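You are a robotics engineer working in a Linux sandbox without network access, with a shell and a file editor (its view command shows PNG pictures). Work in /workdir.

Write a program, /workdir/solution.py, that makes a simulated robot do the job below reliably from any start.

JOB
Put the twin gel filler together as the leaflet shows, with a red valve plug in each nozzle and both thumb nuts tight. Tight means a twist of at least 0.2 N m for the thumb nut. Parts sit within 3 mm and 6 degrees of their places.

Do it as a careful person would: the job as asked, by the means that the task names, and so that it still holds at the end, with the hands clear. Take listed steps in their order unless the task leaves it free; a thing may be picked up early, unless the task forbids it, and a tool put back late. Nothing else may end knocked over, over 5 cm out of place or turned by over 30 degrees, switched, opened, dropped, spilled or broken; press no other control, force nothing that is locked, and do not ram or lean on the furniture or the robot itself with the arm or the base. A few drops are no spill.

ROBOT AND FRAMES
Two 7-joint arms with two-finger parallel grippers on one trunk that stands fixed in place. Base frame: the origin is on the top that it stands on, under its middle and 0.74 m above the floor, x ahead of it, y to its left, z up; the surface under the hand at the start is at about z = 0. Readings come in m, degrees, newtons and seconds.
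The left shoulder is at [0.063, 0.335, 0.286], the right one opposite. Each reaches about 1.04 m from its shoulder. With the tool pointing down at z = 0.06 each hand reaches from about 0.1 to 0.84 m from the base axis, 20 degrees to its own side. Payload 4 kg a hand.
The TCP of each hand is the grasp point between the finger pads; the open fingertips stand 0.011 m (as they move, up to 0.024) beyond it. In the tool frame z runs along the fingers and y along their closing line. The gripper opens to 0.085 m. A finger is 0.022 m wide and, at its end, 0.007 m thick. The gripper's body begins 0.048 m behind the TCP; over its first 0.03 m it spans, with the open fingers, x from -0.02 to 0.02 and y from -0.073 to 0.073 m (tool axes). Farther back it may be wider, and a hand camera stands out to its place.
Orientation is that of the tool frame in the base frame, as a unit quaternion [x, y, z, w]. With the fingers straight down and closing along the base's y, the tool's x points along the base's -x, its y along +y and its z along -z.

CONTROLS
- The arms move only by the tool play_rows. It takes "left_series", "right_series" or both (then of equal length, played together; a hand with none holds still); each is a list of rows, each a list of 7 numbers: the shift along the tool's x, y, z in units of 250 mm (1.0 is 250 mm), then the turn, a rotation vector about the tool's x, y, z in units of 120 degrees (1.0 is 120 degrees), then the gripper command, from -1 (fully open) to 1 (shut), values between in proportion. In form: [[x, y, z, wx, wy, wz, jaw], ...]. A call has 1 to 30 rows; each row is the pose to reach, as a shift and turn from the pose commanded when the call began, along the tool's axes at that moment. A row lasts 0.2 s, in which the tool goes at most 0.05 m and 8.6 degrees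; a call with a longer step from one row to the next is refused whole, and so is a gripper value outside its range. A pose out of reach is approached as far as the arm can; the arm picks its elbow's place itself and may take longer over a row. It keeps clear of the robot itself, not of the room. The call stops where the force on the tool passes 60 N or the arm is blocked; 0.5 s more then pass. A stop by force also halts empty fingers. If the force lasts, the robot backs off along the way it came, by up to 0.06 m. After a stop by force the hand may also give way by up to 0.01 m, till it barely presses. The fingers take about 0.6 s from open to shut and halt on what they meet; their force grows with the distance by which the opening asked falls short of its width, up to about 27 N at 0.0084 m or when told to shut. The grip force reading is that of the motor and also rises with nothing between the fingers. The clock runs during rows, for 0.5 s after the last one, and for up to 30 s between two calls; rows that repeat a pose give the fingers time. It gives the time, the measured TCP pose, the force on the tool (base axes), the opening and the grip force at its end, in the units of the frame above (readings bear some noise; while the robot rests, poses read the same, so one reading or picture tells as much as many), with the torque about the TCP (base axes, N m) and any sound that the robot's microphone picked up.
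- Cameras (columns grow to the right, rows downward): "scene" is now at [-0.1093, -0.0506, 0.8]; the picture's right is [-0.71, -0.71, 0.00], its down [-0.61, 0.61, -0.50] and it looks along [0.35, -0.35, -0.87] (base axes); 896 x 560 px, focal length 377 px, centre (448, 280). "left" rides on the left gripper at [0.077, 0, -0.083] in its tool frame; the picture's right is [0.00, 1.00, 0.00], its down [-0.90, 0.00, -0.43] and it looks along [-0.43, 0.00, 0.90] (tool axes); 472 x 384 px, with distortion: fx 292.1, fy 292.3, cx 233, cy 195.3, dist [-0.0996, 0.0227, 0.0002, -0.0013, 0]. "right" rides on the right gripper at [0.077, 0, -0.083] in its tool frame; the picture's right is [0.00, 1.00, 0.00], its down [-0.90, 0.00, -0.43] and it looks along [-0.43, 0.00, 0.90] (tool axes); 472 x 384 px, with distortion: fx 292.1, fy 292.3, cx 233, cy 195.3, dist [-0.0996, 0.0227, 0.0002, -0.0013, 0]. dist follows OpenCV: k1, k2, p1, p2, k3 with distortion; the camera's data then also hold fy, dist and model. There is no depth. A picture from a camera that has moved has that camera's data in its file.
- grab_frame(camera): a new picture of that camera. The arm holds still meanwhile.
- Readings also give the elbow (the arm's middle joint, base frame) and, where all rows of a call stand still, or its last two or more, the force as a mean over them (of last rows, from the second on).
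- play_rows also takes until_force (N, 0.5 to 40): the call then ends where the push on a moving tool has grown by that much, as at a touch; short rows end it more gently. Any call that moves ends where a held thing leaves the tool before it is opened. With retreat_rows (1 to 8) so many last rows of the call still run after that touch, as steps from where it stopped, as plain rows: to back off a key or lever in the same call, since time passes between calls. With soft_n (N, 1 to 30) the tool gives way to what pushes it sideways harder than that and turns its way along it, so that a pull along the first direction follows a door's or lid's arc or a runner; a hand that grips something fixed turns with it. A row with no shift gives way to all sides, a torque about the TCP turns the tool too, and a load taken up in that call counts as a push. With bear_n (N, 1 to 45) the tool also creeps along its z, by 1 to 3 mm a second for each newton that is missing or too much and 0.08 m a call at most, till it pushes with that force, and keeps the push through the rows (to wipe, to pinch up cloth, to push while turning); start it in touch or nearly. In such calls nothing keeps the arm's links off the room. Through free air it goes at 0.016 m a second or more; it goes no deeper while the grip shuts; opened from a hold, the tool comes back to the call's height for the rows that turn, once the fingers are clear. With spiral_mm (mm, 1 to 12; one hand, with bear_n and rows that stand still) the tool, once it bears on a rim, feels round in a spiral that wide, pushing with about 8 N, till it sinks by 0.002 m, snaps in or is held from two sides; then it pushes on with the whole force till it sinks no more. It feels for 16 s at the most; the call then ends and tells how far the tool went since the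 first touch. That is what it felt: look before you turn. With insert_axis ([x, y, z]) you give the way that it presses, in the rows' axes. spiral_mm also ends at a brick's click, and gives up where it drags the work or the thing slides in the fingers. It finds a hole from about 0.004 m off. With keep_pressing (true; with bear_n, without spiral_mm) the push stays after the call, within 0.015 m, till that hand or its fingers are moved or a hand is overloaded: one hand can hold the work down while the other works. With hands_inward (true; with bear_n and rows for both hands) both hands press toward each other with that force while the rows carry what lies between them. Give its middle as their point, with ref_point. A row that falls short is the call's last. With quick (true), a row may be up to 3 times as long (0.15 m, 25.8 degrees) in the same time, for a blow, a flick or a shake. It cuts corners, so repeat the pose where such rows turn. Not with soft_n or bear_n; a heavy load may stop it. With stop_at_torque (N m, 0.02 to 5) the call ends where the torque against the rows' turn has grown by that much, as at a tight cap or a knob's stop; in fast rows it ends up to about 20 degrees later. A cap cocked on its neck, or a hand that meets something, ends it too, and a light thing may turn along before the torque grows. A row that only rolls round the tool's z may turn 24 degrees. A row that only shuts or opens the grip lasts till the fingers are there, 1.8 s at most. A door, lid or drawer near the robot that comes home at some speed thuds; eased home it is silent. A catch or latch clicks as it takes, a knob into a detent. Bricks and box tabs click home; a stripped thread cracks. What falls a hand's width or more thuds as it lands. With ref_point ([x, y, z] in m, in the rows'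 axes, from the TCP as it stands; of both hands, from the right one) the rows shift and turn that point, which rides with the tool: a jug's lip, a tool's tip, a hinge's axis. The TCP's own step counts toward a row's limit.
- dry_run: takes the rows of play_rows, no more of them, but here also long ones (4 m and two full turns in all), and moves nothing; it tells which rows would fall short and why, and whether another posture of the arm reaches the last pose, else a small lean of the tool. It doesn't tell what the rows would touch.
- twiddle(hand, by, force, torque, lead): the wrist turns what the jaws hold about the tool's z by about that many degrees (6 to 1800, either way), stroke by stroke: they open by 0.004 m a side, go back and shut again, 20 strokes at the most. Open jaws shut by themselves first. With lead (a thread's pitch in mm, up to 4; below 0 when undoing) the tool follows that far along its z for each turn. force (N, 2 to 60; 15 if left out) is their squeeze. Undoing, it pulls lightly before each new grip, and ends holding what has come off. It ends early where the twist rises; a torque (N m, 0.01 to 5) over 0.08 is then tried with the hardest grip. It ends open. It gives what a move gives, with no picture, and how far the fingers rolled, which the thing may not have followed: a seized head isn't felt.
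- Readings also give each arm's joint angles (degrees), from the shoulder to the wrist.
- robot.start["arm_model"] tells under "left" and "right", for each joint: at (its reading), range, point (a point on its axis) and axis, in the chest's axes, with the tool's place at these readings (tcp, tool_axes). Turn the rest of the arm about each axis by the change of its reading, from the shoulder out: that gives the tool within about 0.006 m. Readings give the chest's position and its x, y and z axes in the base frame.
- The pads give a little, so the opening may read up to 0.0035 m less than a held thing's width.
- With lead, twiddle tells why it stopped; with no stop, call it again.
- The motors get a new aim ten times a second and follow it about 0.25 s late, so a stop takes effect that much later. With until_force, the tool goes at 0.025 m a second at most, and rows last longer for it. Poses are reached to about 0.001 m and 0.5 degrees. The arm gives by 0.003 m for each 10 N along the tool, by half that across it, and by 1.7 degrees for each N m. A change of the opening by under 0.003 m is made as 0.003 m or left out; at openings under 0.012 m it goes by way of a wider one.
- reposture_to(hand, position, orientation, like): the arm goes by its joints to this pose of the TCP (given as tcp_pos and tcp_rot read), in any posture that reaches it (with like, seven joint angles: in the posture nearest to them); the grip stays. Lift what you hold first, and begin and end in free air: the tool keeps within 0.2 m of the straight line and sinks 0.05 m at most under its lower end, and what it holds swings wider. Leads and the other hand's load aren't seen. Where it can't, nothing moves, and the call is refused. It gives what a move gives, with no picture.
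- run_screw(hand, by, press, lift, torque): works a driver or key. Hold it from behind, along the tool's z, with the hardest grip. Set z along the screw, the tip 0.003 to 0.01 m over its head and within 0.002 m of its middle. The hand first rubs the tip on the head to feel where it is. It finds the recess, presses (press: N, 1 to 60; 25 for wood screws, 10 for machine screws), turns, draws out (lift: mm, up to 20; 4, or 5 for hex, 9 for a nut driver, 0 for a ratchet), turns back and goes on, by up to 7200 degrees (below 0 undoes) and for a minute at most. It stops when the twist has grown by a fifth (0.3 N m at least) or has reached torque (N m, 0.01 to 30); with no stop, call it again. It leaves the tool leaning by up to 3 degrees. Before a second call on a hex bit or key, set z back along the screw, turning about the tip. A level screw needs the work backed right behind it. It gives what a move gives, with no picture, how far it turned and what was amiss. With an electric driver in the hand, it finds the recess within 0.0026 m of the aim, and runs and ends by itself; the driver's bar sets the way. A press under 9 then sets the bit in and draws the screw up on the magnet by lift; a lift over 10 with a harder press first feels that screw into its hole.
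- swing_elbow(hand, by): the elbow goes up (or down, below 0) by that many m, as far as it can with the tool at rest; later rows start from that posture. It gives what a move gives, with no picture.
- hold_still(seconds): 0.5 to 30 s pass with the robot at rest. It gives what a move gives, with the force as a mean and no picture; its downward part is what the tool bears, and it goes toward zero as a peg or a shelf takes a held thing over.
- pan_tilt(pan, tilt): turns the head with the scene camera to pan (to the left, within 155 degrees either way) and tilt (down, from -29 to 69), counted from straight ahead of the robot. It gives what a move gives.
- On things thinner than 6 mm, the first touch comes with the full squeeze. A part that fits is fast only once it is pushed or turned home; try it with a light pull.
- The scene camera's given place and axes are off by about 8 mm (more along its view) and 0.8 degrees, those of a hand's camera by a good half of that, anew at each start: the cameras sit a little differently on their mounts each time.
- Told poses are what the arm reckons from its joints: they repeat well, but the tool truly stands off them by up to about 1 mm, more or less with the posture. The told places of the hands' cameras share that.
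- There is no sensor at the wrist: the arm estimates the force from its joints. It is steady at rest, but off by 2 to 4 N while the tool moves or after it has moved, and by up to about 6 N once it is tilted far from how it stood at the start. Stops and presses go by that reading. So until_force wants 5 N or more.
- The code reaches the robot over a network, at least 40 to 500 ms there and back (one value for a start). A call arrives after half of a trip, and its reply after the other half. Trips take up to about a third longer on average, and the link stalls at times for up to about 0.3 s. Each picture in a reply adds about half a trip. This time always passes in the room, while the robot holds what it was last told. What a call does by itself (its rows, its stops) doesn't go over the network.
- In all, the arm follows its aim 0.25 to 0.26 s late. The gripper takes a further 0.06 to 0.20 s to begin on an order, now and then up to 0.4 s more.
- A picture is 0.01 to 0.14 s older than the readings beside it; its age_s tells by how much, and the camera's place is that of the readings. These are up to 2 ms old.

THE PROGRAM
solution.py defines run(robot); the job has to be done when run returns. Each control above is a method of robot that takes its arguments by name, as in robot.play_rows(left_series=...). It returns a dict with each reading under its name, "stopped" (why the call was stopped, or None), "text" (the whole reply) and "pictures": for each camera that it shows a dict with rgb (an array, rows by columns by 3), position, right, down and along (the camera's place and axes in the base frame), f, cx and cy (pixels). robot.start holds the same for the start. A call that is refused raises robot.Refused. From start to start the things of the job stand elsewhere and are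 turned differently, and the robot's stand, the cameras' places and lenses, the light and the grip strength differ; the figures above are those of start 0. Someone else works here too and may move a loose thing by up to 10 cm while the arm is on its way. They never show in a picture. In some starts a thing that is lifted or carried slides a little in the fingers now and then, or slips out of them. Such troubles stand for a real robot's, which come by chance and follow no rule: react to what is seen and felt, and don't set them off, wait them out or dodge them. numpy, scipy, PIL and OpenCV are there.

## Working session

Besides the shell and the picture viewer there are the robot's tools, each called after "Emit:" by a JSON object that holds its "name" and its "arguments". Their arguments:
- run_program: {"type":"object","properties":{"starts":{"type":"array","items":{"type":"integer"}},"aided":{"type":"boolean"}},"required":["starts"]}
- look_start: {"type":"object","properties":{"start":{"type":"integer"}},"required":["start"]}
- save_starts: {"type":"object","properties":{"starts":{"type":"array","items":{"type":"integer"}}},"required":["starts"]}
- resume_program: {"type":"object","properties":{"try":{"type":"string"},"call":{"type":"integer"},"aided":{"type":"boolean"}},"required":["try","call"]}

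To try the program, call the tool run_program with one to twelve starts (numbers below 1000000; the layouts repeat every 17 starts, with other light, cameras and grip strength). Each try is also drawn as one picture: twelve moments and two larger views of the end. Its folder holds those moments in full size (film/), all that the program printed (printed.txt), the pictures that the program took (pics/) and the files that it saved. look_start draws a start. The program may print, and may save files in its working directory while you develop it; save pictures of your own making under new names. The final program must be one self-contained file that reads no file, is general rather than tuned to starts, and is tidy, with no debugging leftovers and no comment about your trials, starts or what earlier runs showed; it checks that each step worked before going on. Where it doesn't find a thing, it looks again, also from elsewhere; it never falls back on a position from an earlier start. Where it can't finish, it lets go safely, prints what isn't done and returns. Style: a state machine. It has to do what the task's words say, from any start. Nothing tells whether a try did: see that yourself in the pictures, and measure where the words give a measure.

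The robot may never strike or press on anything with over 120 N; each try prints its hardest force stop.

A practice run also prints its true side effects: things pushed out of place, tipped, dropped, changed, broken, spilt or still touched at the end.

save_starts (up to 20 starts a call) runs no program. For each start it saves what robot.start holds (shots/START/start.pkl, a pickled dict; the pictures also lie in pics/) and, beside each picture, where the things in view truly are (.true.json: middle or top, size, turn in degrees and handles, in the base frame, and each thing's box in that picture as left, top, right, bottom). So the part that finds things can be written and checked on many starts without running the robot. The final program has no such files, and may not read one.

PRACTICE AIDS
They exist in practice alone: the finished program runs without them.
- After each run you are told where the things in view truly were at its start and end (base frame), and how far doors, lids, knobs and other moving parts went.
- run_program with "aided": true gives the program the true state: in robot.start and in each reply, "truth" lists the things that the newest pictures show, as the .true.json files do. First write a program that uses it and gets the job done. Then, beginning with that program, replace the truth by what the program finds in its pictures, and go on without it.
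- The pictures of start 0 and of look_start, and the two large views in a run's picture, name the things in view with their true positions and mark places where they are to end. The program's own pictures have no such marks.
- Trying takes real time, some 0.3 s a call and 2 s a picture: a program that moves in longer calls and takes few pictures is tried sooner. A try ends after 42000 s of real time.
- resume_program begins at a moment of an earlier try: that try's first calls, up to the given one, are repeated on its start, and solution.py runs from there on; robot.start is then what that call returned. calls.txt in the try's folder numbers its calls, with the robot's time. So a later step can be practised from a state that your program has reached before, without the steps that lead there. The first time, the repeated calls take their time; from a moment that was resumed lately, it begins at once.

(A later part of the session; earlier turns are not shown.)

Emit:
{"name": "run_program", "arguments": {"starts": [62,63,64,65,66,67,70,72,78,74], "aided": true}}

```text
start 62: the program ran to its end; ended at 809 s after 534 calls; force stops 0; side effects: none; picture: runs/034_start62/film.png
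truly, at the start (base frame, m): drip pan middle [0.604, -0.543, 0.016], turned -47.0 degrees; nozzle plate middle [0.679, -0.516, 0.022], turned 135.0 degrees; nozzle middle [0.188, -0.249, 0.021], turned -174.0 degrees; valve plug middle [0.501, -0.185, 0.018], turned 47.0 degrees; barrel middle [0.295, -0.353, 0.028], turned -3.0 degrees; piston middle [0.348, -0.401, 0.047], turned -78.0 degrees; nozzle middle [0.279, -0.237, 0.029], turned -9.0 degrees; valve plug middle [0.311, -0.089, 0.018], turned -58.0 degrees; barrel middle [0.371, -0.11, 0.036], turned 72.0 degrees; piston middle [0.125, -0.179, 0.047], turned -63.0 degrees; clamp plate middle [0.738, -0.457, 0.022], turned 135.0 degrees; push bar middle [0.632, -0.297, 0.015], turned 148.0 degrees; thumb nut middle [0.451, -0.114, 0.014], turned -101.0 degrees; thumb nut middle [0.187, -0.154, 0.014], turned -125.0 degrees; leaflet middle [0.267, -0.594, 0.133], turned 132.0 degrees; filler base middle [0.499, -0.35, 0.092], turned 135.0 degrees
truly, at the end (base frame, m): drip pan middle [0.5, -0.349, 0.028], turned -45.0 degrees; nozzle plate middle [0.499, -0.349, 0.084], turned 135.0 degrees; nozzle middle [0.476, -0.326, 0.082], turned 151.0 degrees; valve plug middle [0.476, -0.326, 0.101], turned 42.0 degrees; barrel middle [0.476, -0.326, 0.124], turned 0.0 degrees; piston middle [0.522, -0.372, 0.15], turned -75.0 degrees; nozzle middle [0.522, -0.372, 0.082], turned -43.0 degrees; valve plug middle [0.523, -0.371, 0.101], turned -56.0 degrees; barrel middle [0.522, -0.372, 0.124], turned 59.0 degrees; piston middle [0.477, -0.326, 0.15], turned -61.0 degrees; clamp plate middle [0.499, -0.349, 0.156], turned 135.0 degrees; push bar middle [0.5, -0.349, 0.193], turned 134.0 degrees; thumb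 nut middle [0.556, -0.406, 0.166], turned -104.0 degrees; thumb nut middle [0.442, -0.293, 0.166], turned -160.0 degrees; filler base middle [0.499, -0.349, 0.092], turned 135.0 degrees; filler board middle [0.531, -0.318, 0.018], turned 135.0 degrees
pan: in place
nozzle plate: in place
nozzle: in place
nozzle: in place
plug: in place
plug: in place
barrel: in place
barrel: in place
piston: in place
piston: in place
clamp plate: in place
nut: in place
nut: set down for a better grasp
nut: it stopped 15 mm short
nut: in place
bar: in place
The filler is put together.

start 63: the program ran to its end; ended at 1040 s after 651 calls; force stops 0; side effects: none; picture: runs/034_start63/film.png
truly, at the start (base frame, m): drip pan middle [0.673, -0.655, 0.016], turned -17.0 degrees; nozzle plate middle [0.679, -0.516, 0.022], turned 135.0 degrees; nozzle middle [0.381, -0.202, 0.029], turned 133.0 degrees; valve plug middle [0.496, -0.073, 0.018], turned 46.0 degrees; barrel middle [0.337, -0.385, 0.028], turned -170.0 degrees; piston middle [0.405, -0.46, 0.047], turned -30.0 degrees; nozzle middle [0.233, -0.061, 0.021], turned 118.0 degrees; valve plug middle [0.184, -0.158, 0.018], turned 31.0 degrees; barrel middle [0.467, -0.129, 0.036], turned -80.0 degrees; piston middle [0.255, 0.042, 0.011], turned 76.0 degrees; clamp plate middle [0.738, -0.457, 0.022], turned 135.0 degrees; push bar middle [0.68, -0.29, 0.015], turned -48.0 degrees; thumb nut middle [0.239, -0.298, 0.006], turned 40.0 degrees; thumb nut middle [0.354, -0.056, 0.014], turned -142.0 degrees; leaflet middle [0.292, -0.605, 0.133], turned 126.0 degrees; filler base middle [0.499, -0.35, 0.092], turned 135.0 degrees
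truly, at the end (base frame, m): drip pan middle [0.5, -0.349, 0.028], turned -45.0 degrees; nozzle plate middle [0.5, -0.35, 0.084], turned 135.0 degrees; nozzle middle [0.523, -0.373, 0.082], turned 156.0 degrees; valve plug middle [0.523, -0.373, 0.101], turned 49.0 degrees; barrel middle [0.523, -0.373, 0.124], turned -168.0 degrees; piston middle [0.523, -0.373, 0.15], turned -26.0 degrees; nozzle middle [0.478, -0.328, 0.082], turned -13.0 degrees; barrel middle [0.478, -0.328, 0.124], turned -118.0 degrees; piston middle [0.478, -0.328, 0.15], turned -172.0 degrees; clamp plate middle [0.499, -0.35, 0.156], turned 135.0 degrees; push bar middle [0.501, -0.351, 0.193], turned -45.0 degrees; thumb nut middle [0.443, -0.293, 0.166], turned -41.0 degrees; thumb nut middle [0.556, -0.406, 0.166], turned -130.0 degrees; filler base middle [0.499, -0.35, 0.092], turned 135.0 degrees; filler board middle [0.531, -0.318, 0.018], turned 135.0 degrees; leaflet middle [0.292, -0.605, 0.133], turned 126.0 degrees
pan: in place
nozzle plate: in place
nozzle: the grasp missed
nozzle: in place
nozzle: laid on its side for a better grasp
nozzle: set down for a better grasp
nozzle: in place
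plug: in place
plug: set down for a better grasp
plug: in place
barrel: in place
barrel: in place
piston: in place
piston: set down for a better grasp
piston: in place
clamp plate: in place
nut: in place
nut: set down for a better grasp
nut: in place
bar: in place
The filler is put together.

start 64: the program ran to its end; ended at 1020 s after 595 calls; force stops 0; side effects: none; picture: runs/034_start64/film.png
truly, at the start (base frame, m): drip pan middle [0.651, -0.651, 0.016], turned 110.0 degrees; nozzle plate middle [0.679, -0.516, 0.022], turned 135.0 degrees; nozzle middle [0.18, -0.091, 0.021], turned -114.0 degrees; valve plug middle [0.495, -0.481, 0.018], turned 18.0 degrees; barrel middle [0.325, -0.303, 0.036], turned 95.0 degrees; piston middle [0.332, -0.457, 0.011], turned 170.0 degrees; nozzle middle [0.442, -0.059, 0.029], turned -80.0 degrees; valve plug middle [0.211, -0.238, 0.01], turned 36.0 degrees; barrel middle [0.182, -0.19, 0.036], turned -160.0 degrees; piston middle [0.342, 0.053, 0.047], turned 33.0 degrees; clamp plate middle [0.738, -0.457, 0.022], turned 135.0 degrees; push bar middle [0.629, -0.282, 0.015], turned -48.0 degrees; thumb nut middle [0.274, -0.003, 0.006], turned 56.0 degrees; thumb nut middle [0.223, -0.142, 0.014], turned -81.0 degrees; leaflet middle [0.284, -0.622, 0.133], turned 131.0 degrees; filler base middle [0.499, -0.35, 0.092], turned 135.0 degrees
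truly, at the end (base frame, m): drip pan middle [0.499, -0.349, 0.028], turned 135.0 degrees; nozzle plate middle [0.498, -0.35, 0.084], turned 135.0 degrees; nozzle middle [0.476, -0.327, 0.082], turned -170.0 degrees; barrel middle [0.521, -0.372, 0.124], turned 131.0 degrees; piston middle [0.476, -0.327, 0.15], turned 145.0 degrees; nozzle middle [0.521, -0.372, 0.082], turned -112.0 degrees; piston middle [0.521, -0.372, 0.15], turned 25.0 degrees; clamp plate middle [0.499, -0.35, 0.156], turned 135.0 degrees; push bar middle [0.498, -0.35, 0.193], turned -46.0 degrees; thumb nut middle [0.555, -0.406, 0.166], turned 12.0 degrees; thumb nut middle [0.442, -0.293, 0.166], turned -131.0 degrees; filler base middle [0.499, -0.35, 0.092], turned 135.0 degrees; filler board middle [0.53, -0.318, 0.018], turned 135.0 degrees; leaflet middle [0.284, -0.622, 0.133], turned 131.0 degrees
pan: in place
nozzle plate: in place
nozzle: in place
nozzle: in place
plug: in place
plug: set down for a better grasp
plug: in place
barrel: in place
barrel: in place
piston: in place
piston: laid on its side for a better grasp
piston: set down for a better grasp
piston: in place
clamp plate: in place
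nut: in place
nut: in place
bar: in place
The filler is put together.

start 65: the program ran to its end; ended at 906 s after 548 calls; force stops 0; side effects: none; picture: runs/034_start65/film.png
truly, at the start (base frame, m): drip pan middle [0.619, -0.596, 0.016], turned -62.0 degrees; nozzle plate middle [0.679, -0.516, 0.022], turned 135.0 degrees; nozzle middle [0.334, 0.025, 0.021], turned -136.0 degrees; valve plug middle [0.489, -0.199, 0.018], turned 59.0 degrees; barrel middle [0.305, -0.351, 0.028], turned -44.0 degrees; piston middle [0.385, -0.441, 0.047], turned 32.0 degrees; nozzle middle [0.263, -0.024, 0.021], turned 146.0 degrees; valve plug middle [0.283, -0.226, 0.018], turned -1.0 degrees; barrel middle [0.145, -0.132, 0.028], turned -108.0 degrees; piston middle [0.21, -0.067, 0.047], turned 46.0 degrees; clamp plate middle [0.738, -0.457, 0.022], turned 135.0 degrees; push bar middle [0.626, -0.256, 0.015], turned -153.0 degrees; thumb nut middle [0.416, -0.114, 0.014], turned -150.0 degrees; thumb nut middle [0.277, -0.3, 0.011], turned -149.0 degrees; leaflet middle [0.313, -0.6, 0.133], turned 132.0 degrees; filler base middle [0.499, -0.35, 0.092], turned 135.0 degrees
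truly, at the end (base frame, m): drip pan middle [0.5, -0.349, 0.028], turned -45.0 degrees; nozzle plate middle [0.499, -0.349, 0.084], turned 135.0 degrees; valve plug middle [0.522, -0.372, 0.101], turned 65.0 degrees; piston middle [0.477, -0.326, 0.15], turned 30.0 degrees; piston middle [0.522, -0.372, 0.15], turned 9.0 degrees; clamp plate middle [0.499, -0.349, 0.156], turned 135.0 degrees; push bar middle [0.5, -0.349, 0.193], turned 135.0 degrees; thumb nut middle [0.555, -0.406, 0.166], turned -150.0 degrees; thumb nut middle [0.442, -0.293, 0.166], turned 153.0 degrees; filler base middle [0.499, -0.349, 0.092], turned 135.0 degrees; filler board middle [0.53, -0.318, 0.018], turned 135.0 degrees; leaflet middle [0.313, -0.6, 0.133], turned 132.0 degrees
pan: in place
nozzle plate: in place
nozzle: in place
nozzle: in place
plug: in place
plug: in place
barrel: in place
barrel: in place
piston: in place
piston: in place
clamp plate: in place
nut: in place
nut: set down for a better grasp
nut: in place
bar: in place
The filler is put together.

start 66: the program ran to its end; ended at 842 s after 541 calls; force stops 0; side effects: none; picture: runs/034_start66/film.png
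truly, at the start (base frame, m): drip pan middle [0.605, -0.587, 0.016], turned 135.0 degrees; nozzle plate middle [0.679, -0.516, 0.022], turned 135.0 degrees; nozzle middle [0.332, -0.167, 0.029], turned -170.0 degrees; valve plug middle [0.552, -0.144, 0.018], turned 164.0 degrees; barrel middle [0.288, -0.346, 0.028], turned 58.0 degrees; piston middle [0.358, -0.284, 0.055], turned -133.0 degrees; nozzle middle [0.392, -0.22, 0.029], turned -142.0 degrees; valve plug middle [0.255, -0.225, 0.018], turned 174.0 degrees; barrel middle [0.307, 0.033, 0.02], turned 45.0 degrees; piston middle [0.187, -0.166, 0.055], turned -112.0 degrees; clamp plate middle [0.738, -0.457, 0.022], turned 135.0 degrees; push bar middle [0.607, -0.25, 0.015], turned 14.0 degrees; thumb nut middle [0.443, -0.071, 0.014], turned -78.0 degrees; thumb nut middle [0.387, -0.033, 0.014], turned -158.0 degrees; leaflet middle [0.267, -0.535, 0.133], turned 135.0 degrees; filler base middle [0.499, -0.35, 0.092], turned 135.0 degrees
truly, at the end (base frame, m): drip pan middle [0.499, -0.349, 0.028], turned 135.0 degrees; nozzle plate middle [0.499, -0.349, 0.084], turned 135.0 degrees; nozzle middle [0.477, -0.326, 0.082], turned 168.0 degrees; valve plug middle [0.523, -0.372, 0.101], turned 170.0 degrees; barrel middle [0.522, -0.372, 0.124], turned 59.0 degrees; piston middle [0.522, -0.372, 0.15], turned -137.0 degrees; nozzle middle [0.522, -0.372, 0.082], turned -163.0 degrees; barrel middle [0.476, -0.326, 0.124], turned 15.0 degrees; piston middle [0.477, -0.326, 0.15], turned -111.0 degrees; clamp plate middle [0.499, -0.35, 0.156], turned 135.0 degrees; push bar middle [0.5, -0.349, 0.193], turned -45.0 degrees; thumb nut middle [0.442, -0.293, 0.166], turned -145.0 degrees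; thumb nut middle [0.556, -0.406, 0.166], turned -165.0 degrees; filler base middle [0.499, -0.349, 0.092], turned 135.0 degrees; filler board middle [0.531, -0.318, 0.018], turned 135.0 degrees; leaflet middle [0.267, -0.535, 0.133], turned 135.0 degrees
pan: it stopped 3 mm short
pan: in place
nozzle plate: it stopped 74 mm short
nozzle plate: in place
nozzle: in place
nozzle: in place
plug: in place
plug: in place
barrel: in place
barrel: in place
piston: in place
piston: in place
clamp plate: in place
nut: in place
nut: in place
bar: it stopped 11 mm short
bar: in place
The filler is put together.

start 67: the program ran to its end; ended at 908 s after 547 calls; force stops 0; side effects: none; picture: runs/034_start67/film.png
truly, at the start (base frame, m): drip pan middle [0.657, -0.634, 0.016], turned -42.0 degrees; nozzle plate middle [0.679, -0.516, 0.022], turned 135.0 degrees; nozzle middle [0.255, -0.068, 0.021], turned 113.0 degrees; valve plug middle [0.475, -0.15, 0.018], turned 149.0 degrees; barrel middle [0.369, -0.367, 0.036], turned -23.0 degrees; piston middle [0.281, -0.343, 0.047], turned 59.0 degrees; nozzle middle [0.149, -0.149, 0.021], turned -83.0 degrees; valve plug middle [0.353, -0.003, 0.018], turned -109.0 degrees; barrel middle [0.33, -0.271, 0.036], turned 20.0 degrees; piston middle [0.411, -0.173, 0.055], turned 82.0 degrees; clamp plate middle [0.738, -0.457, 0.022], turned 135.0 degrees; push bar middle [0.545, -0.176, 0.015], turned 55.0 degrees; thumb nut middle [0.396, -0.041, 0.014], turned 11.0 degrees; thumb nut middle [0.306, -0.1, 0.014], turned -1.0 degrees; leaflet middle [0.304, -0.589, 0.133], turned 130.0 degrees; filler base middle [0.499, -0.35, 0.092], turned 135.0 degrees
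truly, at the end (base frame, m): drip pan middle [0.499, -0.349, 0.028], turned -45.0 degrees; nozzle plate middle [0.498, -0.35, 0.084], turned 135.0 degrees; valve plug middle [0.521, -0.371, 0.102], turned 173.0 degrees; barrel middle [0.521, -0.372, 0.124], turned -20.0 degrees; piston middle [0.476, -0.327, 0.15], turned 60.0 degrees; nozzle middle [0.476, -0.326, 0.082], turned -89.0 degrees; valve plug middle [0.476, -0.326, 0.101], turned -109.0 degrees; barrel middle [0.476, -0.327, 0.124], turned 65.0 degrees; piston middle [0.521, -0.372, 0.15], turned 86.0 degrees; clamp plate middle [0.499, -0.35, 0.156], turned 135.0 degrees; push bar middle [0.499, -0.35, 0.193], turned -45.0 degrees; thumb nut middle [0.555, -0.406, 0.166], turned 5.0 degrees; thumb nut middle [0.442, -0.293, 0.166], turned -31.0 degrees; filler base middle [0.499, -0.35, 0.092], turned 135.0 degrees; filler board middle [0.53, -0.318, 0.018], turned 135.0 degrees; leaflet middle [0.304, -0.589, 0.133], turned 130.0 degrees
pan: it slipped out of the fingers
pan: in place
nozzle plate: in place
nozzle: in place
nozzle: in place
plug: in place
plug: in place
barrel: in place
barrel: in place
piston: in place
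piston: in place
clamp plate: in place
nut: in place
nut: in place
bar: in place
The filler is put together.

start 70: the program ran to its end; ended at 844 s after 538 calls; force stops 0; side effects: none; picture: runs/034_start70/film.png
truly, at the start (base frame, m): drip pan middle [0.667, 0.489, 0.014], turned 32.0 degrees; nozzle plate middle [0.658, 0.679, 0.022], turned -135.0 degrees; nozzle middle [0.363, 0.221, 0.029], turned 95.0 degrees; valve plug middle [0.339, 0.6, 0.018], turned -10.0 degrees; barrel middle [0.401, 0.371, 0.036], turned -173.0 degrees; piston middle [0.597, 0.385, 0.047], turned -123.0 degrees; nozzle middle [0.167, 0.247, 0.021], turned 155.0 degrees; valve plug middle [0.437, 0.264, 0.01], turned 62.0 degrees; barrel middle [0.224, 0.425, 0.036], turned -176.0 degrees; piston middle [0.347, 0.29, 0.055], turned 130.0 degrees; clamp plate middle [0.599, 0.737, 0.022], turned -135.0 degrees; push bar middle [0.263, 0.515, 0.015], turned -17.0 degrees; thumb nut middle [0.294, 0.167, 0.006], turned -55.0 degrees; thumb nut middle [0.307, 0.11, 0.006], turned -158.0 degrees; filler base middle [0.492, 0.498, 0.092], turned -135.0 degrees; filler board middle [0.46, 0.53, 0.018], turned -135.0 degrees
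truly, at the end (base frame, m): drip pan middle [0.491, 0.498, 0.028], turned 46.0 degrees; nozzle plate middle [0.492, 0.499, 0.084], turned -135.0 degrees; piston middle [0.515, 0.522, 0.15], turned -131.0 degrees; nozzle middle [0.47, 0.477, 0.082], turned 180.0 degrees; clamp plate middle [0.492, 0.499, 0.156], turned -135.0 degrees; push bar middle [0.492, 0.5, 0.193], turned 45.0 degrees; thumb nut middle [0.434, 0.443, 0.166], turned -150.0 degrees; thumb nut middle [0.548, 0.555, 0.166], turned -131.0 degrees; filler base middle [0.491, 0.499, 0.092], turned -135.0 degrees; filler board middle [0.46, 0.53, 0.018], turned -135.0 degrees; leaflet middle [0.713, 0.247, 0.133], turned -137.0 degrees
pan: it stopped 5 mm short
pan: in place
nozzle plate: in place
nozzle: in place
nozzle: in place
plug: in place
plug: in place
barrel: in place
barrel: in place
piston: in place
piston: in place
clamp plate: in place
nut: in place
nut: in place
bar: in place
The filler is put together.

start 72: the program ran to its end; ended at 980 s after 564 calls; force stops 0; side effects: none; picture: runs/034_start72/film.png
truly, at the start (base frame, m): drip pan middle [0.668, -0.663, 0.016], turned -151.0 degrees; nozzle plate middle [0.679, -0.516, 0.022], turned 135.0 degrees; nozzle middle [0.144, -0.194, 0.021], turned -52.0 degrees; valve plug middle [0.733, -0.31, 0.018], turned -176.0 degrees; barrel middle [0.304, -0.354, 0.028], turned -127.0 degrees; piston middle [0.157, -0.101, 0.047], turned -158.0 degrees; nozzle middle [0.249, -0.245, 0.029], turned -73.0 degrees; valve plug middle [0.311, -0.291, 0.018], turned -177.0 degrees; barrel middle [0.296, 0.005, 0.028], turned -84.0 degrees; piston middle [0.335, -0.147, 0.055], turned 172.0 degrees;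 clamp plate middle [0.738, -0.457, 0.022], turned 135.0 degrees; push bar middle [0.501, -0.081, 0.015], turned -8.0 degrees; thumb nut middle [0.4, -0.21, 0.014], turned 71.0 degrees; thumb nut middle [0.364, -0.066, 0.014], turned -46.0 degrees; leaflet middle [0.258, -0.595, 0.133], turned 151.0 degrees; filler base middle [0.499, -0.35, 0.092], turned 135.0 degrees
truly, at the end (base frame, m): drip pan middle [0.5, -0.35, 0.028], turned 135.0 degrees; nozzle plate middle [0.498, -0.35, 0.084], turned 135.0 degrees; nozzle middle [0.476, -0.327, 0.082], turned -8.0 degrees; valve plug middle [0.522, -0.373, 0.101], turned -172.0 degrees; piston middle [0.476, -0.327, 0.15], turned -166.0 degrees; piston middle [0.522, -0.373, 0.15], turned 166.0 degrees; clamp plate middle [0.499, -0.35, 0.156], turned 135.0 degrees; push bar middle [0.499, -0.35, 0.193], turned -45.0 degrees; thumb nut middle [0.555, -0.406, 0.166], turned 90.0 degrees; thumb nut middle [0.442, -0.293, 0.166], turned -117.0 degrees; filler base middle [0.499, -0.35, 0.092], turned 135.0 degrees; filler board middle [0.53, -0.318, 0.018], turned 135.0 degrees; leaflet middle [0.258, -0.595, 0.133], turned 151.0 degrees
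pan: it lies on a rail
pan: in place
nozzle plate: in place
nozzle: in place
nozzle: in place
plug: in place
plug: in place
barrel: in place
barrel: in place
piston: in place
piston: in place
clamp plate: in place
nut: in place
nut: in place
bar: in place
The filler is put together.

start 78: the program ran to its end; ended at 938 s after 622 calls; force stops 0; side effects: none; picture: runs/034_start78/film.png
truly, at the start (base frame, m): drip pan middle [0.692, 0.525, 0.015], turned -49.0 degrees; nozzle plate middle [0.658, 0.679, 0.022], turned -135.0 degrees; nozzle middle [0.242, 0.361, 0.029], turned 122.0 degrees; valve plug middle [0.468, 0.709, 0.018], turned 142.0 degrees; barrel middle [0.375, 0.389, 0.036], turned -135.0 degrees; piston middle [0.549, 0.344, 0.047], turned -164.0 degrees; nozzle middle [0.342, 0.192, 0.029], turned 133.0 degrees; barrel middle [0.195, 0.228, 0.028], turned 80.0 degrees; clamp plate middle [0.599, 0.737, 0.022], turned -135.0 degrees; push bar middle [0.365, 0.546, 0.015], turned -152.0 degrees; thumb nut middle [0.163, 0.301, 0.01], turned 61.0 degrees; thumb nut middle [0.261, 0.448, 0.014], turned 161.0 degrees; filler base middle [0.492, 0.498, 0.092], turned -135.0 degrees; filler board middle [0.46, 0.53, 0.018], turned -135.0 degrees; leaflet middle [0.699, 0.22, 0.133], turned -122.0 degrees
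truly, at the end (base frame, m): drip pan middle [0.492, 0.499, 0.028], turned -135.0 degrees; nozzle plate middle [0.491, 0.498, 0.084], turned -135.0 degrees; nozzle middle [0.47, 0.475, 0.082], turned 157.0 degrees; piston middle [0.515, 0.521, 0.15], turned -169.0 degrees; clamp plate middle [0.492, 0.499, 0.156], turned -135.0 degrees; push bar middle [0.492, 0.499, 0.193], turned -135.0 degrees; thumb nut middle [0.548, 0.556, 0.166], turned 31.0 degrees; thumb nut middle [0.435, 0.442, 0.166], turned 131.0 degrees; filler base middle [0.491, 0.499, 0.092], turned -135.0 degrees; filler board middle [0.46, 0.53, 0.018], turned -135.0 degrees; leaflet middle [0.699, 0.22, 0.133], turned -122.0 degrees
pan: in place
nozzle plate: in place
nozzle: in place
nozzle: in place
plug: in place
plug: set down for a better grasp
plug: in place
barrel: in place
barrel: in place
piston: in place
piston: in place
clamp plate: in place
nut: set down for a better grasp
nut: in place
nut: set down for a better grasp
nut: in place
bar: in place
The filler is put together.

start 74: the program ran to its end; ended at 864 s after 529 calls; force stops 0; side effects: none; picture: runs/034_start74/film.png
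truly, at the start (base frame, m): drip pan middle [0.574, -0.568, 0.016], turned 171.0 degrees; nozzle plate middle [0.679, -0.516, 0.022], turned 135.0 degrees; nozzle middle [0.33, -0.085, 0.029], turned 170.0 degrees; valve plug middle [0.482, -0.162, 0.018], turned 53.0 degrees; barrel middle [0.315, -0.305, 0.036], turned -171.0 degrees; piston middle [0.464, -0.457, 0.055], turned -125.0 degrees; nozzle middle [0.474, -0.08, 0.029], turned -86.0 degrees; valve plug middle [0.368, -0.179, 0.018], turned -42.0 degrees; barrel middle [0.166, -0.103, 0.028], turned -10.0 degrees; piston middle [0.155, -0.215, 0.047], turned 4.0 degrees; clamp plate middle [0.738, -0.457, 0.022], turned 135.0 degrees; push bar middle [0.792, -0.367, 0.015], turned -165.0 degrees; thumb nut middle [0.306, -0.176, 0.014], turned -11.0 degrees; thumb nut middle [0.43, -0.146, 0.014], turned -72.0 degrees; leaflet middle [0.269, -0.599, 0.133], turned 124.0 degrees; filler base middle [0.499, -0.35, 0.092], turned 135.0 degrees
truly, at the end (base frame, m): drip pan middle [0.499, -0.349, 0.028], turned 135.0 degrees; nozzle plate middle [0.498, -0.349, 0.084], turned 135.0 degrees; nozzle middle [0.476, -0.326, 0.082], turned 173.0 degrees; valve plug middle [0.521, -0.372, 0.101], turned 56.0 degrees; barrel middle [0.521, -0.372, 0.124], turned -142.0 degrees; piston middle [0.521, -0.372, 0.15], turned -119.0 degrees; nozzle middle [0.521, -0.371, 0.082], turned -84.0 degrees; valve plug middle [0.476, -0.326, 0.101], turned -41.0 degrees; clamp plate middle [0.498, -0.349, 0.156], turned 135.0 degrees; push bar middle [0.498, -0.349, 0.193], turned 135.0 degrees; thumb nut middle [0.442, -0.293, 0.166], turned -118.0 degrees; thumb nut middle [0.556, -0.406, 0.166], turned -33.0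 degrees; filler base middle [0.499, -0.349, 0.092], turned 135.0 degrees; filler board middle [0.531, -0.318, 0.018], turned 135.0 degrees; leaflet middle [0.269, -0.599, 0.133], turned 124.0 degrees
pan: it stopped 5 mm short
pan: in place
nozzle plate: in place
nozzle: in place
nozzle: in place
plug: in place
plug: in place
barrel: in place
barrel: in place
piston: in place
piston: in place
clamp plate: in place
nut: in place
nut: in place
bar: in place
The filler is put together.
```

```bash
cd /workdir && wc -l src/*.py && cat build.py
```

```text
    7 src/00_head.py
   96 src/10_geometry.py
  285 src/20_shapes.py
  185 src/30_vision.py
  335 src/40_finding.py
  165 src/50_arm.py
  139 src/60_planner.py
  202 src/65_grasps.py
  610 src/70_job.py
 2024 total
import sys,glob
out=''.join(open(f).read() for f in sorted(glob.glob('/workdir/src/*.py')))
open('/workdir/dev/lib.py','w').write(out)
for h in sys.argv[1:]: out+='\n\n'+open(f'/workdir/dev/{h}.py').read()
open('/workdir/solution.py','w').write(out)
```

```bash
cd /workdir && cat src/00_head.py src/10_geometry.py src/20_shapes.py
```

```text
"""Puts the twin gel filler together as its leaflet shows.

The arm nearer to the work surveys the board with its hand camera and finds each part by fitting a
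model to the pictures. It takes the parts in the leaflet's order, stands up those that lie askew,
lines each one up by sight and feels it into its place. The state machine is the class Job.
Lengths are in mm, angles in degrees, forces in N; a pose is a 4 x 4 matrix in the base frame.
"""
import itertools
from contextlib import suppress
from dataclasses import dataclass
from functools import cache, cached_property, partial

import cv2
import numpy as np
from numpy.linalg import inv, norm
from scipy.spatial.transform import Rotation

# ---------------------------------------------------------------- geometry

UP = np.array([0.0, 0.0, 1.0])


def unit(v):
    v = np.asarray(v, float)
    return v / np.maximum(norm(v, axis=-1, keepdims=True), 1e-12)


def dot(a, b):
    return (a * b).sum(-1)


def wrap(angle):
    return (angle + 180) % 360 - 180


def angle_between(a, b):
    return np.degrees(np.arccos(np.clip(dot(unit(a), unit(b)), -1, 1)))


def pose(position=(0, 0, 0), axes=np.eye(3)):
    T = np.eye(4)
    T[:3, :3], T[:3, 3] = axes, position
    return T


def shift(x=0.0, y=0.0, z=0.0):
    return pose((x, y, z))


def turn(x=0.0, y=0.0, z=0.0):
    """The pose that turns by this rotation vector."""
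    return pose(axes=cv2.Rodrigues(np.radians([float(x), float(y), float(z)]))[0])


def rotation_vector(T):
    return Rotation.from_matrix(T[..., :3, :3]).as_rotvec(degrees=True)


def apply(T, points):
    return np.asarray(points, float) @ T[:3, :3].T + T[:3, 3]


def spread_over(poses, points):
    """The points as they lie at each of the poses."""
    return np.asarray(points, float) @ poses[:, :3, :3].transpose(0, 2, 1) + poses[:, None, :3, 3]


def heading(v):
    return np.degrees(np.arctan2(v[1], v[0]))


def tilt(T):
    return angle_between(T[:3, 2], UP)


def swing(a, b):
    """The rotation vector of the shortest turn from direction a to direction b."""
    return unit(np.cross(a, b)) * angle_between(a, b)


def downward(yaw, lean=0.0):
    """A tool pointing down; its camera looks toward yaw, the flatter the more it leans."""
    return turn(z=yaw) @ turn(y=180) @ turn(y=-lean)


def yaw_and_lean(T):
    """A tool's orientation as a yaw of the downward tool and a swing after it."""
    lean = swing(-UP, T[:3, 2])
    return heading((turn(*-lean) @ T)[:3, 1]) - 90, lean


def glide(start, goal, step=40.0, long_way=False):
    """Tool poses from start to goal, each within one row of the one before."""
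    (yaw0, lean0), (yaw1, lean1) = yaw_and_lean(start), yaw_and_lean(goal)
    sweep = wrap(yaw1 - yaw0)
    if long_way:
        sweep -= np.copysign(360, sweep)
    way = goal[:3, 3] - start[:3, 3]
    count = int(max(norm(way) / step, (abs(sweep) + norm(lean1 - lean0)) / 8)) + 1
    return [shift(*(start[:3, 3] + way * t)) @ turn(*(lean0 + (lean1 - lean0) * t))
            @ downward(yaw0 + sweep * t) for t in np.arange(1, count + 1) / count]


# ---------------------------------------------------------------- shapes

class Shape:
    """The edges that a thing shows and the solids that it fills, in its own frame."""

    def __init__(self, contrast=5.0):
        self.contrast = contrast          # the slope in a picture from which its edges begin to count
        self.points, self.tangents = np.zeros((0, 3)), np.zeros((0, 3))
        self.flanks = []
        self.solids = np.zeros((0, 8))    # middle, half size, round?, opaque?
        self.painted = []                 # corner points of the solids in the thing's colour

    def _edge(self, points, tangents):
        self.points = np.vstack([self.points, points])
        self.tangents = np.vstack([self.tangents, np.broadcast_to(tangents, points.shape)])
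        return self

    def _solid(self, middle, half, is_round, opaque):
        self.solids = np.vstack([self.solids, [*middle, *half, is_round, opaque]])
        low = (self.solids[:, :3] - self.solids[:, 3:6]).min(0)
        high = (self.solids[:, :3] + self.solids[:, 3:6]).max(0)
        self.middle, self.radius = (low + high) / 2, norm(high - low) / 2

    def line(self, a, b):
        a, b = np.array(a, float), np.array(b, float)
        count = int(np.clip(norm(b - a) / 3, 3, 40))
        return self._edge(a + np.outer((np.arange(count) + 0.5) / count, b - a), unit(b - a))

    def ring(self, r, z, x=0, y=0):
        a = np.linspace(0, 2 * np.pi, int(np.clip(3 * r, 20, 44)), endpoint=False)
        return self._edge(np.column_stack([x + r * np.cos(a), y + r * np.sin(a), z + 0 * a]),
                          np.column_stack([-np.sin(a), np.cos(a), 0 * a]))

    def frame(self, hx, hy, z, x=0, y=0, corner=0):
        for side in (-1, 1):
            self.line((x - hx + corner, y + side * hy, z), (x + hx - corner, y + side * hy, z))
            self.line((x + side * hx, y - hy + corner, z), (x + side * hx, y + hy - corner, z))
        return self

    def rod(self, r, z0, z1, x=0, y=0, foot=None, opaque=True, painted=True):
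        """A round solid along z; with foot, a cone that is that wide at z0."""
        r0 = r if foot is None else foot
        self.flanks.append((x, y, r0, z0, r, z1))
        mean = (r + r0) / 2
        self._solid((x, y, (z0 + z1) / 2), (mean, mean, (z1 - z0) / 2), True, opaque)
        if painted:
            a = np.linspace(0, 2 * np.pi, 16, endpoint=False)
            self.painted.append(np.vstack([np.column_stack([x + k * np.cos(a), y + k * np.sin(a), z + 0 * a])
                                           for k, z in ((r0, z0), (r, z1))]))
        return self

    def block(self, hx, hy, z0, z1, x=0, y=0, opaque=True, painted=True):
        self._solid((x, y, (z0 + z1) / 2), (hx, hy, (z1 - z0) / 2), False, opaque)
        if painted:
            self.painted.append(np.array(list(itertools.product((x - hx, x + hx), (y - hy, y + hy), (z0, z1)))))
        return self

    @cached_property
    def core(self):
        """Points a little inside the coloured solids."""
        return np.vstack([corners.mean(0) + k * (corners - corners.mean(0)) for corners in self.painted for k in (0.92, 0.6)])

    @cached_property
    def stem(self):
        """Points along the axis of a round part where it is not coloured."""
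        axis = np.outer(np.arange(2, self.height, 4), UP)
        return axis[(axis[:, 2] < self.core[:, 2].min() - 4) | (axis[:, 2] > self.core[:, 2].max() + 4)]

    @cached_property
    def hull(self):
        """Points on the rims of the solids."""
        rims = Shape()
        for x, y, r0, z0, r1, z1 in self.flanks:
            rims.ring(r0, z0, x, y).ring(r1, z1, x, y)
        for x, y, z, hx, hy, hz, *_ in self.solids[self.solids[:, 6] == 0]:
            rims.frame(hx, hy, z - hz, x, y).frame(hx, hy, z + hz, x, y)
        return rims.points[::len(rims.points) // 200 + 1]

    @cached_property
    def height(self):
        return self.hull[:, 2].max()

    def outline(self, eye):
        """Points on the edges and on the flanks' outlines as seen from the eye, with their tangents."""
        points, tangents = [self.points], [self.tangents]
        for x, y, r0, z0, r1, z1 in self.flanks:
            away = np.hypot(eye[0] - x, eye[1] - y)
            r = r0 + (r1 - r0) * (eye[2] - z0) / (z1 - z0)
            if abs(r) >= away:
                continue
            count = int(np.clip((z1 - z0) * away / norm(eye - (x, y, z1)) / 2, 1, 16))
            for a in np.arctan2(eye[1] - y, eye[0] - x) + np.array([-1, 1]) * np.arccos(r / away):
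                low = np.array([x + r0 * np.cos(a), y + r0 * np.sin(a), z0])
                high = np.array([x + r1 * np.cos(a), y + r1 * np.sin(a), z1])
                points.append(low + np.outer((np.arange(count) + 0.5) / count, high - low))
                tangents.append(np.tile(unit(high - low), (count, 1)))
        return np.vstack(points), np.vstack(tangents)

    def hides(self, points, eye, grow):
        """Which points lie behind one of the opaque solids, these grown by so much."""
        solids = self.solids[self.solids[:, 7] > 0]
        half = solids[:, 3:6] + grow
        start = points[:, None] - solids[:, :3]
        ray = (eye - points)[:, None] + 1e-7
        t0, t1 = (-half - start) / ray, (half - start) / ray
        enter, leave = np.minimum(t0, t1).max(2), np.maximum(t0, t1).min(2)
        a, b = dot(ray[..., :2], ray[..., :2]), dot(start[..., :2], ray[..., :2])
        root = np.sqrt(np.maximum(b * b - a * (dot(start[..., :2], start[..., :2]) - half[:, 0] ** 2), 0))
        is_round = solids[:, 6] > 0
        enter = np.where(is_round, np.maximum(enter, (-b - root) / a), enter)
        leave = np.where(is_round, np.minimum(leave, (-b + root) / a), leave)
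        return (np.maximum(enter, 0) < np.minimum(leave, 1)).any(1)

    def distance(self, points):
        """How far the points are from the nearest solid; below zero inside it."""
        offset = points[:, None] - self.solids[:, :3]
        gap = np.abs(offset) - self.solids[:, 3:6]
        is_round = self.solids[:, 6] > 0
        gap[:, is_round, 0] = norm(offset[:, is_round, :2], axis=2) - self.solids[is_round, 3]
        gap[:, is_round, 1] = -np.inf
        return (norm(np.maximum(gap, 0), axis=2) + np.minimum(gap.max(2), 0)).min(1)

    @cached_property
    def balls(self):
        """Balls (middle, radius) that roughly fill the solids."""
        out = []
        for *middle, hx, hy, hz, is_round, _ in self.solids:
            r = min(hx, hy, hz, 10)
            steps = [np.linspace(r - h, h - r, int(np.ceil((h - r) / 7)) + 1) for h in (hx, hy, hz)]
            for x, y, z in itertools.product(*steps):
                squeeze = min(1, (hx - r) / max(np.hypot(x, y), 1e-9)) if is_round else 1
                out.append([middle[0] + x * squeeze, middle[1] + y * squeeze, middle[2] + z, r])
        return np.array(out)


POST_X, BORE_X = 80, 32           # posts and barrels from the filler's middle
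POST_TOP = 168
BOARD_HALF, BOARD_TOP = (360, 160), 8
BOARD_PLACES = {"base": (0, 45, 8), "nozzle plate": (-245, 35, 18), "clamp plate": (-245, -48, 18)}
SOCKETS = {"nozzle": ((310, 38), (310, 113)), "plug": ((205, -36), (150, -36))}
SOCKET_FLOOR, SOCKET_DEPTH = 10, {"nozzle": 26, "plug": 12}
LEAFLET_HALF = (210, 148.5)
LEAFLET_FACE = shift(z=5.4) @ turn(x=60) @ shift(y=LEAFLET_HALF[1])    # from the middle of its foot


def base_shape():
    shape = Shape().block(100, 55, 0, 12).frame(99.2, 54.2, 12)
    for side in (-1, 1):
        x = side * POST_X
        shape.rod(8, 12, 72, x, painted=False).ring(8, 72, x)
        shape.rod(4, 72, POST_TOP, x, painted=False).ring(3.2, POST_TOP, x)
        for hx, hy, cx, cy in ((30, 2, 0, side * 32), (2, 16, side * 65, 0)):
            shape.block(hx, hy, 12, 16, cx, cy, painted=False).frame(hx, hy, 16, cx, cy).frame(hx, hy, 12, cx, cy)
    return shape


def plate_shape(post_hole, bore_hole):
    shape = Shape().block(95, 25, 0, 8).frame(95, 25, 8).frame(95, 25, 0)
    for side in (-1, 1):
        shape.ring(post_hole, 8, side * POST_X).ring(bore_hole, 8, side * BORE_X)
    return shape


def pan_shape():
    shape = Shape().block(62, 29, 0, 2).frame(61.7, 28.7, 15.5, corner=6).frame(59.3, 26.4, 15.5, corner=6)
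    for side in (-1, 1):
        shape.block(62, 1.25, 0, 15.5, y=side * 27.75, painted=False)
        shape.block(1.25, 29, 0, 15.5, x=side * 60.75, painted=False)
    shape.painted = Shape().block(61, 28.5, 0, 15.5).painted
    return shape


def bar_shape():
    shape = Shape().block(55, 11, 0, 14).frame(55, 11, 14).frame(55, 11, 0)
    return shape.ring(3.4, 14, -BORE_X).ring(3.4, 14, BORE_X)


def with_fittings(shape):
    """The shape with the sockets and rests that stand on the board."""
    for kind, r, bore, top in (("nozzle", 13, 8.8, 36), ("plug", 7, 4.5, 22)):
        for x, y in SOCKETS[kind]:
            shape.rod(r, BOARD_TOP, top, x, y, painted=False).ring(r, top, x, y).ring(bore, top, x, y)
    for kind, side in itertools.product(("nozzle plate", "clamp plate"), (-1, 1)):
        x, y, top = BOARD_PLACES[kind]
        shape.block(4, 22, BOARD_TOP, top, x + side * 55, y, painted=False)
    return shape


SHAPES = {
    "board": with_fittings(Shape().block(*BOARD_HALF, 0, BOARD_TOP).frame(*BOARD_HALF, BOARD_TOP).frame(*BOARD_HALF, 0)),
    "fittings": with_fittings(Shape()),
    "leaflet": Shape().block(*LEAFLET_HALF, -3, 0).frame(*LEAFLET_HALF, 0)
                      .block(208, 110, -120, -1, y=-30, painted=False),
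    "base": base_shape(),
    "pan": pan_shape(),
    "nozzle plate": plate_shape(5.5, 9.3),
    "nozzle": Shape().rod(8, 0, 16, foot=3, painted=False).rod(8, 16, 26, painted=False)
                     .rod(21, 26.5, 34).ring(21, 26.8).ring(21, 34.4)
                     .rod(16.5, 34, 40.5).ring(16.6, 40.3).ring(4.2, 40.3),
    "plug": Shape().rod(3.6, 0, 12).ring(3.3, 0.9).rod(7.8, 12, 19.3).ring(7.8, 12).ring(7.8, 19),
    "barrel": Shape(2.5).rod(20, 0, 56, opaque=False).ring(20, 0).ring(20, 56).ring(17.8, 56),
    "piston": Shape().rod(16.5, 0, 16).ring(16.4, 0.4).ring(16.4, 15.7)
                     .rod(4, 16, 83, painted=False).ring(4, 83).rod(2.6, 83, 95, painted=False).ring(2.6, 95),
    "clamp plate": plate_shape(6, 6),
    "nut": Shape().rod(12.7, 0, 12).ring(12.7, 0).ring(12.4, 12).ring(4.25, 12),
    "bar": bar_shape(),
}


@dataclass(eq=False)
class Body:
    """A thing and its pose in the base frame."""
    kind: str
    T: np.ndarray
    shape: Shape = None
    resting: bool = False                 # on a level top, so that its height and tilt are known
    score: float = 0.0                    # how well it agreed with the views in which it was found
    margin: float = 0.0                   # how far to keep off it, for what is unsure in its pose

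    def __post_init__(self):
        self.shape = self.shape or SHAPES[self.kind]

    @property
    def middle(self):
        return apply(self.T, self.shape.middle)

    def hides(self, points, eye, grow=-0.4):
        back = inv(self.T)
        return self.shape.hides(apply(back, points), apply(back, eye), grow)


def least_gap(middles, radii, bodies):
    """For each row of balls, their least distance from the bodies."""
    radii = np.broadcast_to(radii, middles.shape[:2])
    gaps = np.full(radii.shape, 60.0)
    for body in bodies:
        near = norm(middles - body.middle, axis=2) < body.shape.radius + radii + 30
        if near.any():
            found = body.shape.distance(apply(inv(body.T), middles[near])) - radii[near] - body.margin
            gaps[near] = np.minimum(gaps[near], found)
    return gaps.min(1)


def clearance(poses, balls, bodies):
    """For each pose of the balls, their least distance from the bodies."""
    return least_gap(spread_over(np.asarray(poses).reshape(-1, 4, 4), balls[:, :3]), balls[:, 3], bodies)


def fingertip(opening):
    """How far the fingertips stand beyond the TCP."""
    return np.sqrt(57.1 ** 2 - (opening / 2 - 5) ** 2) - 32.9


def gripper_balls(opening):
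    """Balls that fill the gripper, its camera and the wrist, in the tool frame."""
    tip, half = fingertip(opening), opening / 2
    knuckle = np.array([55 + 0.13 * opening, -63 - 0.29 * opening])
    finger = [(x, half + 3.75, tip - z, 3.75) for x in (-7.25, 0, 7.25) for z in (3.75, 12, 22, 32)]
    finger += [(x, half + y, tip, 0) for x in (-11, 11) for y in (0.5, 7)]
    finger += [(x, half + 6.5, tip - z, 6) for x in (-5, 5) for z in (13, 24, 35)]
    finger += [(x, half + y, tip - 51, 9) for x in (-7, 7) for y in (10, 22)]
    for t in (0.3, 0.65, 1):
        link = (1 - t) * np.array([half + 9, tip - 48]) + t * np.array([16, -85])
        finger += [(x, *link, 6) for x in (-13.5, 13.5)]
        finger.append((0, *((1 - t) * np.array([half + 24, tip - 48]) + t * knuckle), 10))
    body = [(0, y, -90, 16) for y in (-28, 0, 28)]
    body += [(28 * np.cos(a), 28 * np.sin(a), -111, 10) for a in np.arange(8) * np.pi / 4]
    body += [(0, 0, z, 39 if z > -200 else 47) for z in (-140, -175, -215, -260, -310)]
    body += [(-46, y, z, 8) for y in (-10, 0, 10) for z in (-91, -103, -114)]
    body += [(x, 0, z, 11) for x, z in ((68, -101), (83, -93), (87, -106), (52, -118))]
    body += [(57, y, -158, 20) for y in (-30, 0, 30)]
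    return np.array(finger + [(x, -y, z, r) for x, y, z, r in finger] + body)


def finger_shape(opening):
    """The fingers as blocks in the tool frame, for what they hide from the hand's camera."""
    tip, half, shape = fingertip(opening), opening / 2, Shape()
    for side in (-1, 1):
        shape.block(11, 3.75, tip - 38, tip, y=side * (half + 3.75))
        shape.block(11, 6.5, tip - 42, tip - 7, y=side * (half + 6.5))
        shape.block(18, 17, tip - 62, tip - 38, y=side * (half + 14))
        shape.block(20, 36, -90, tip - 55, y=side * 36)
    return shape
```

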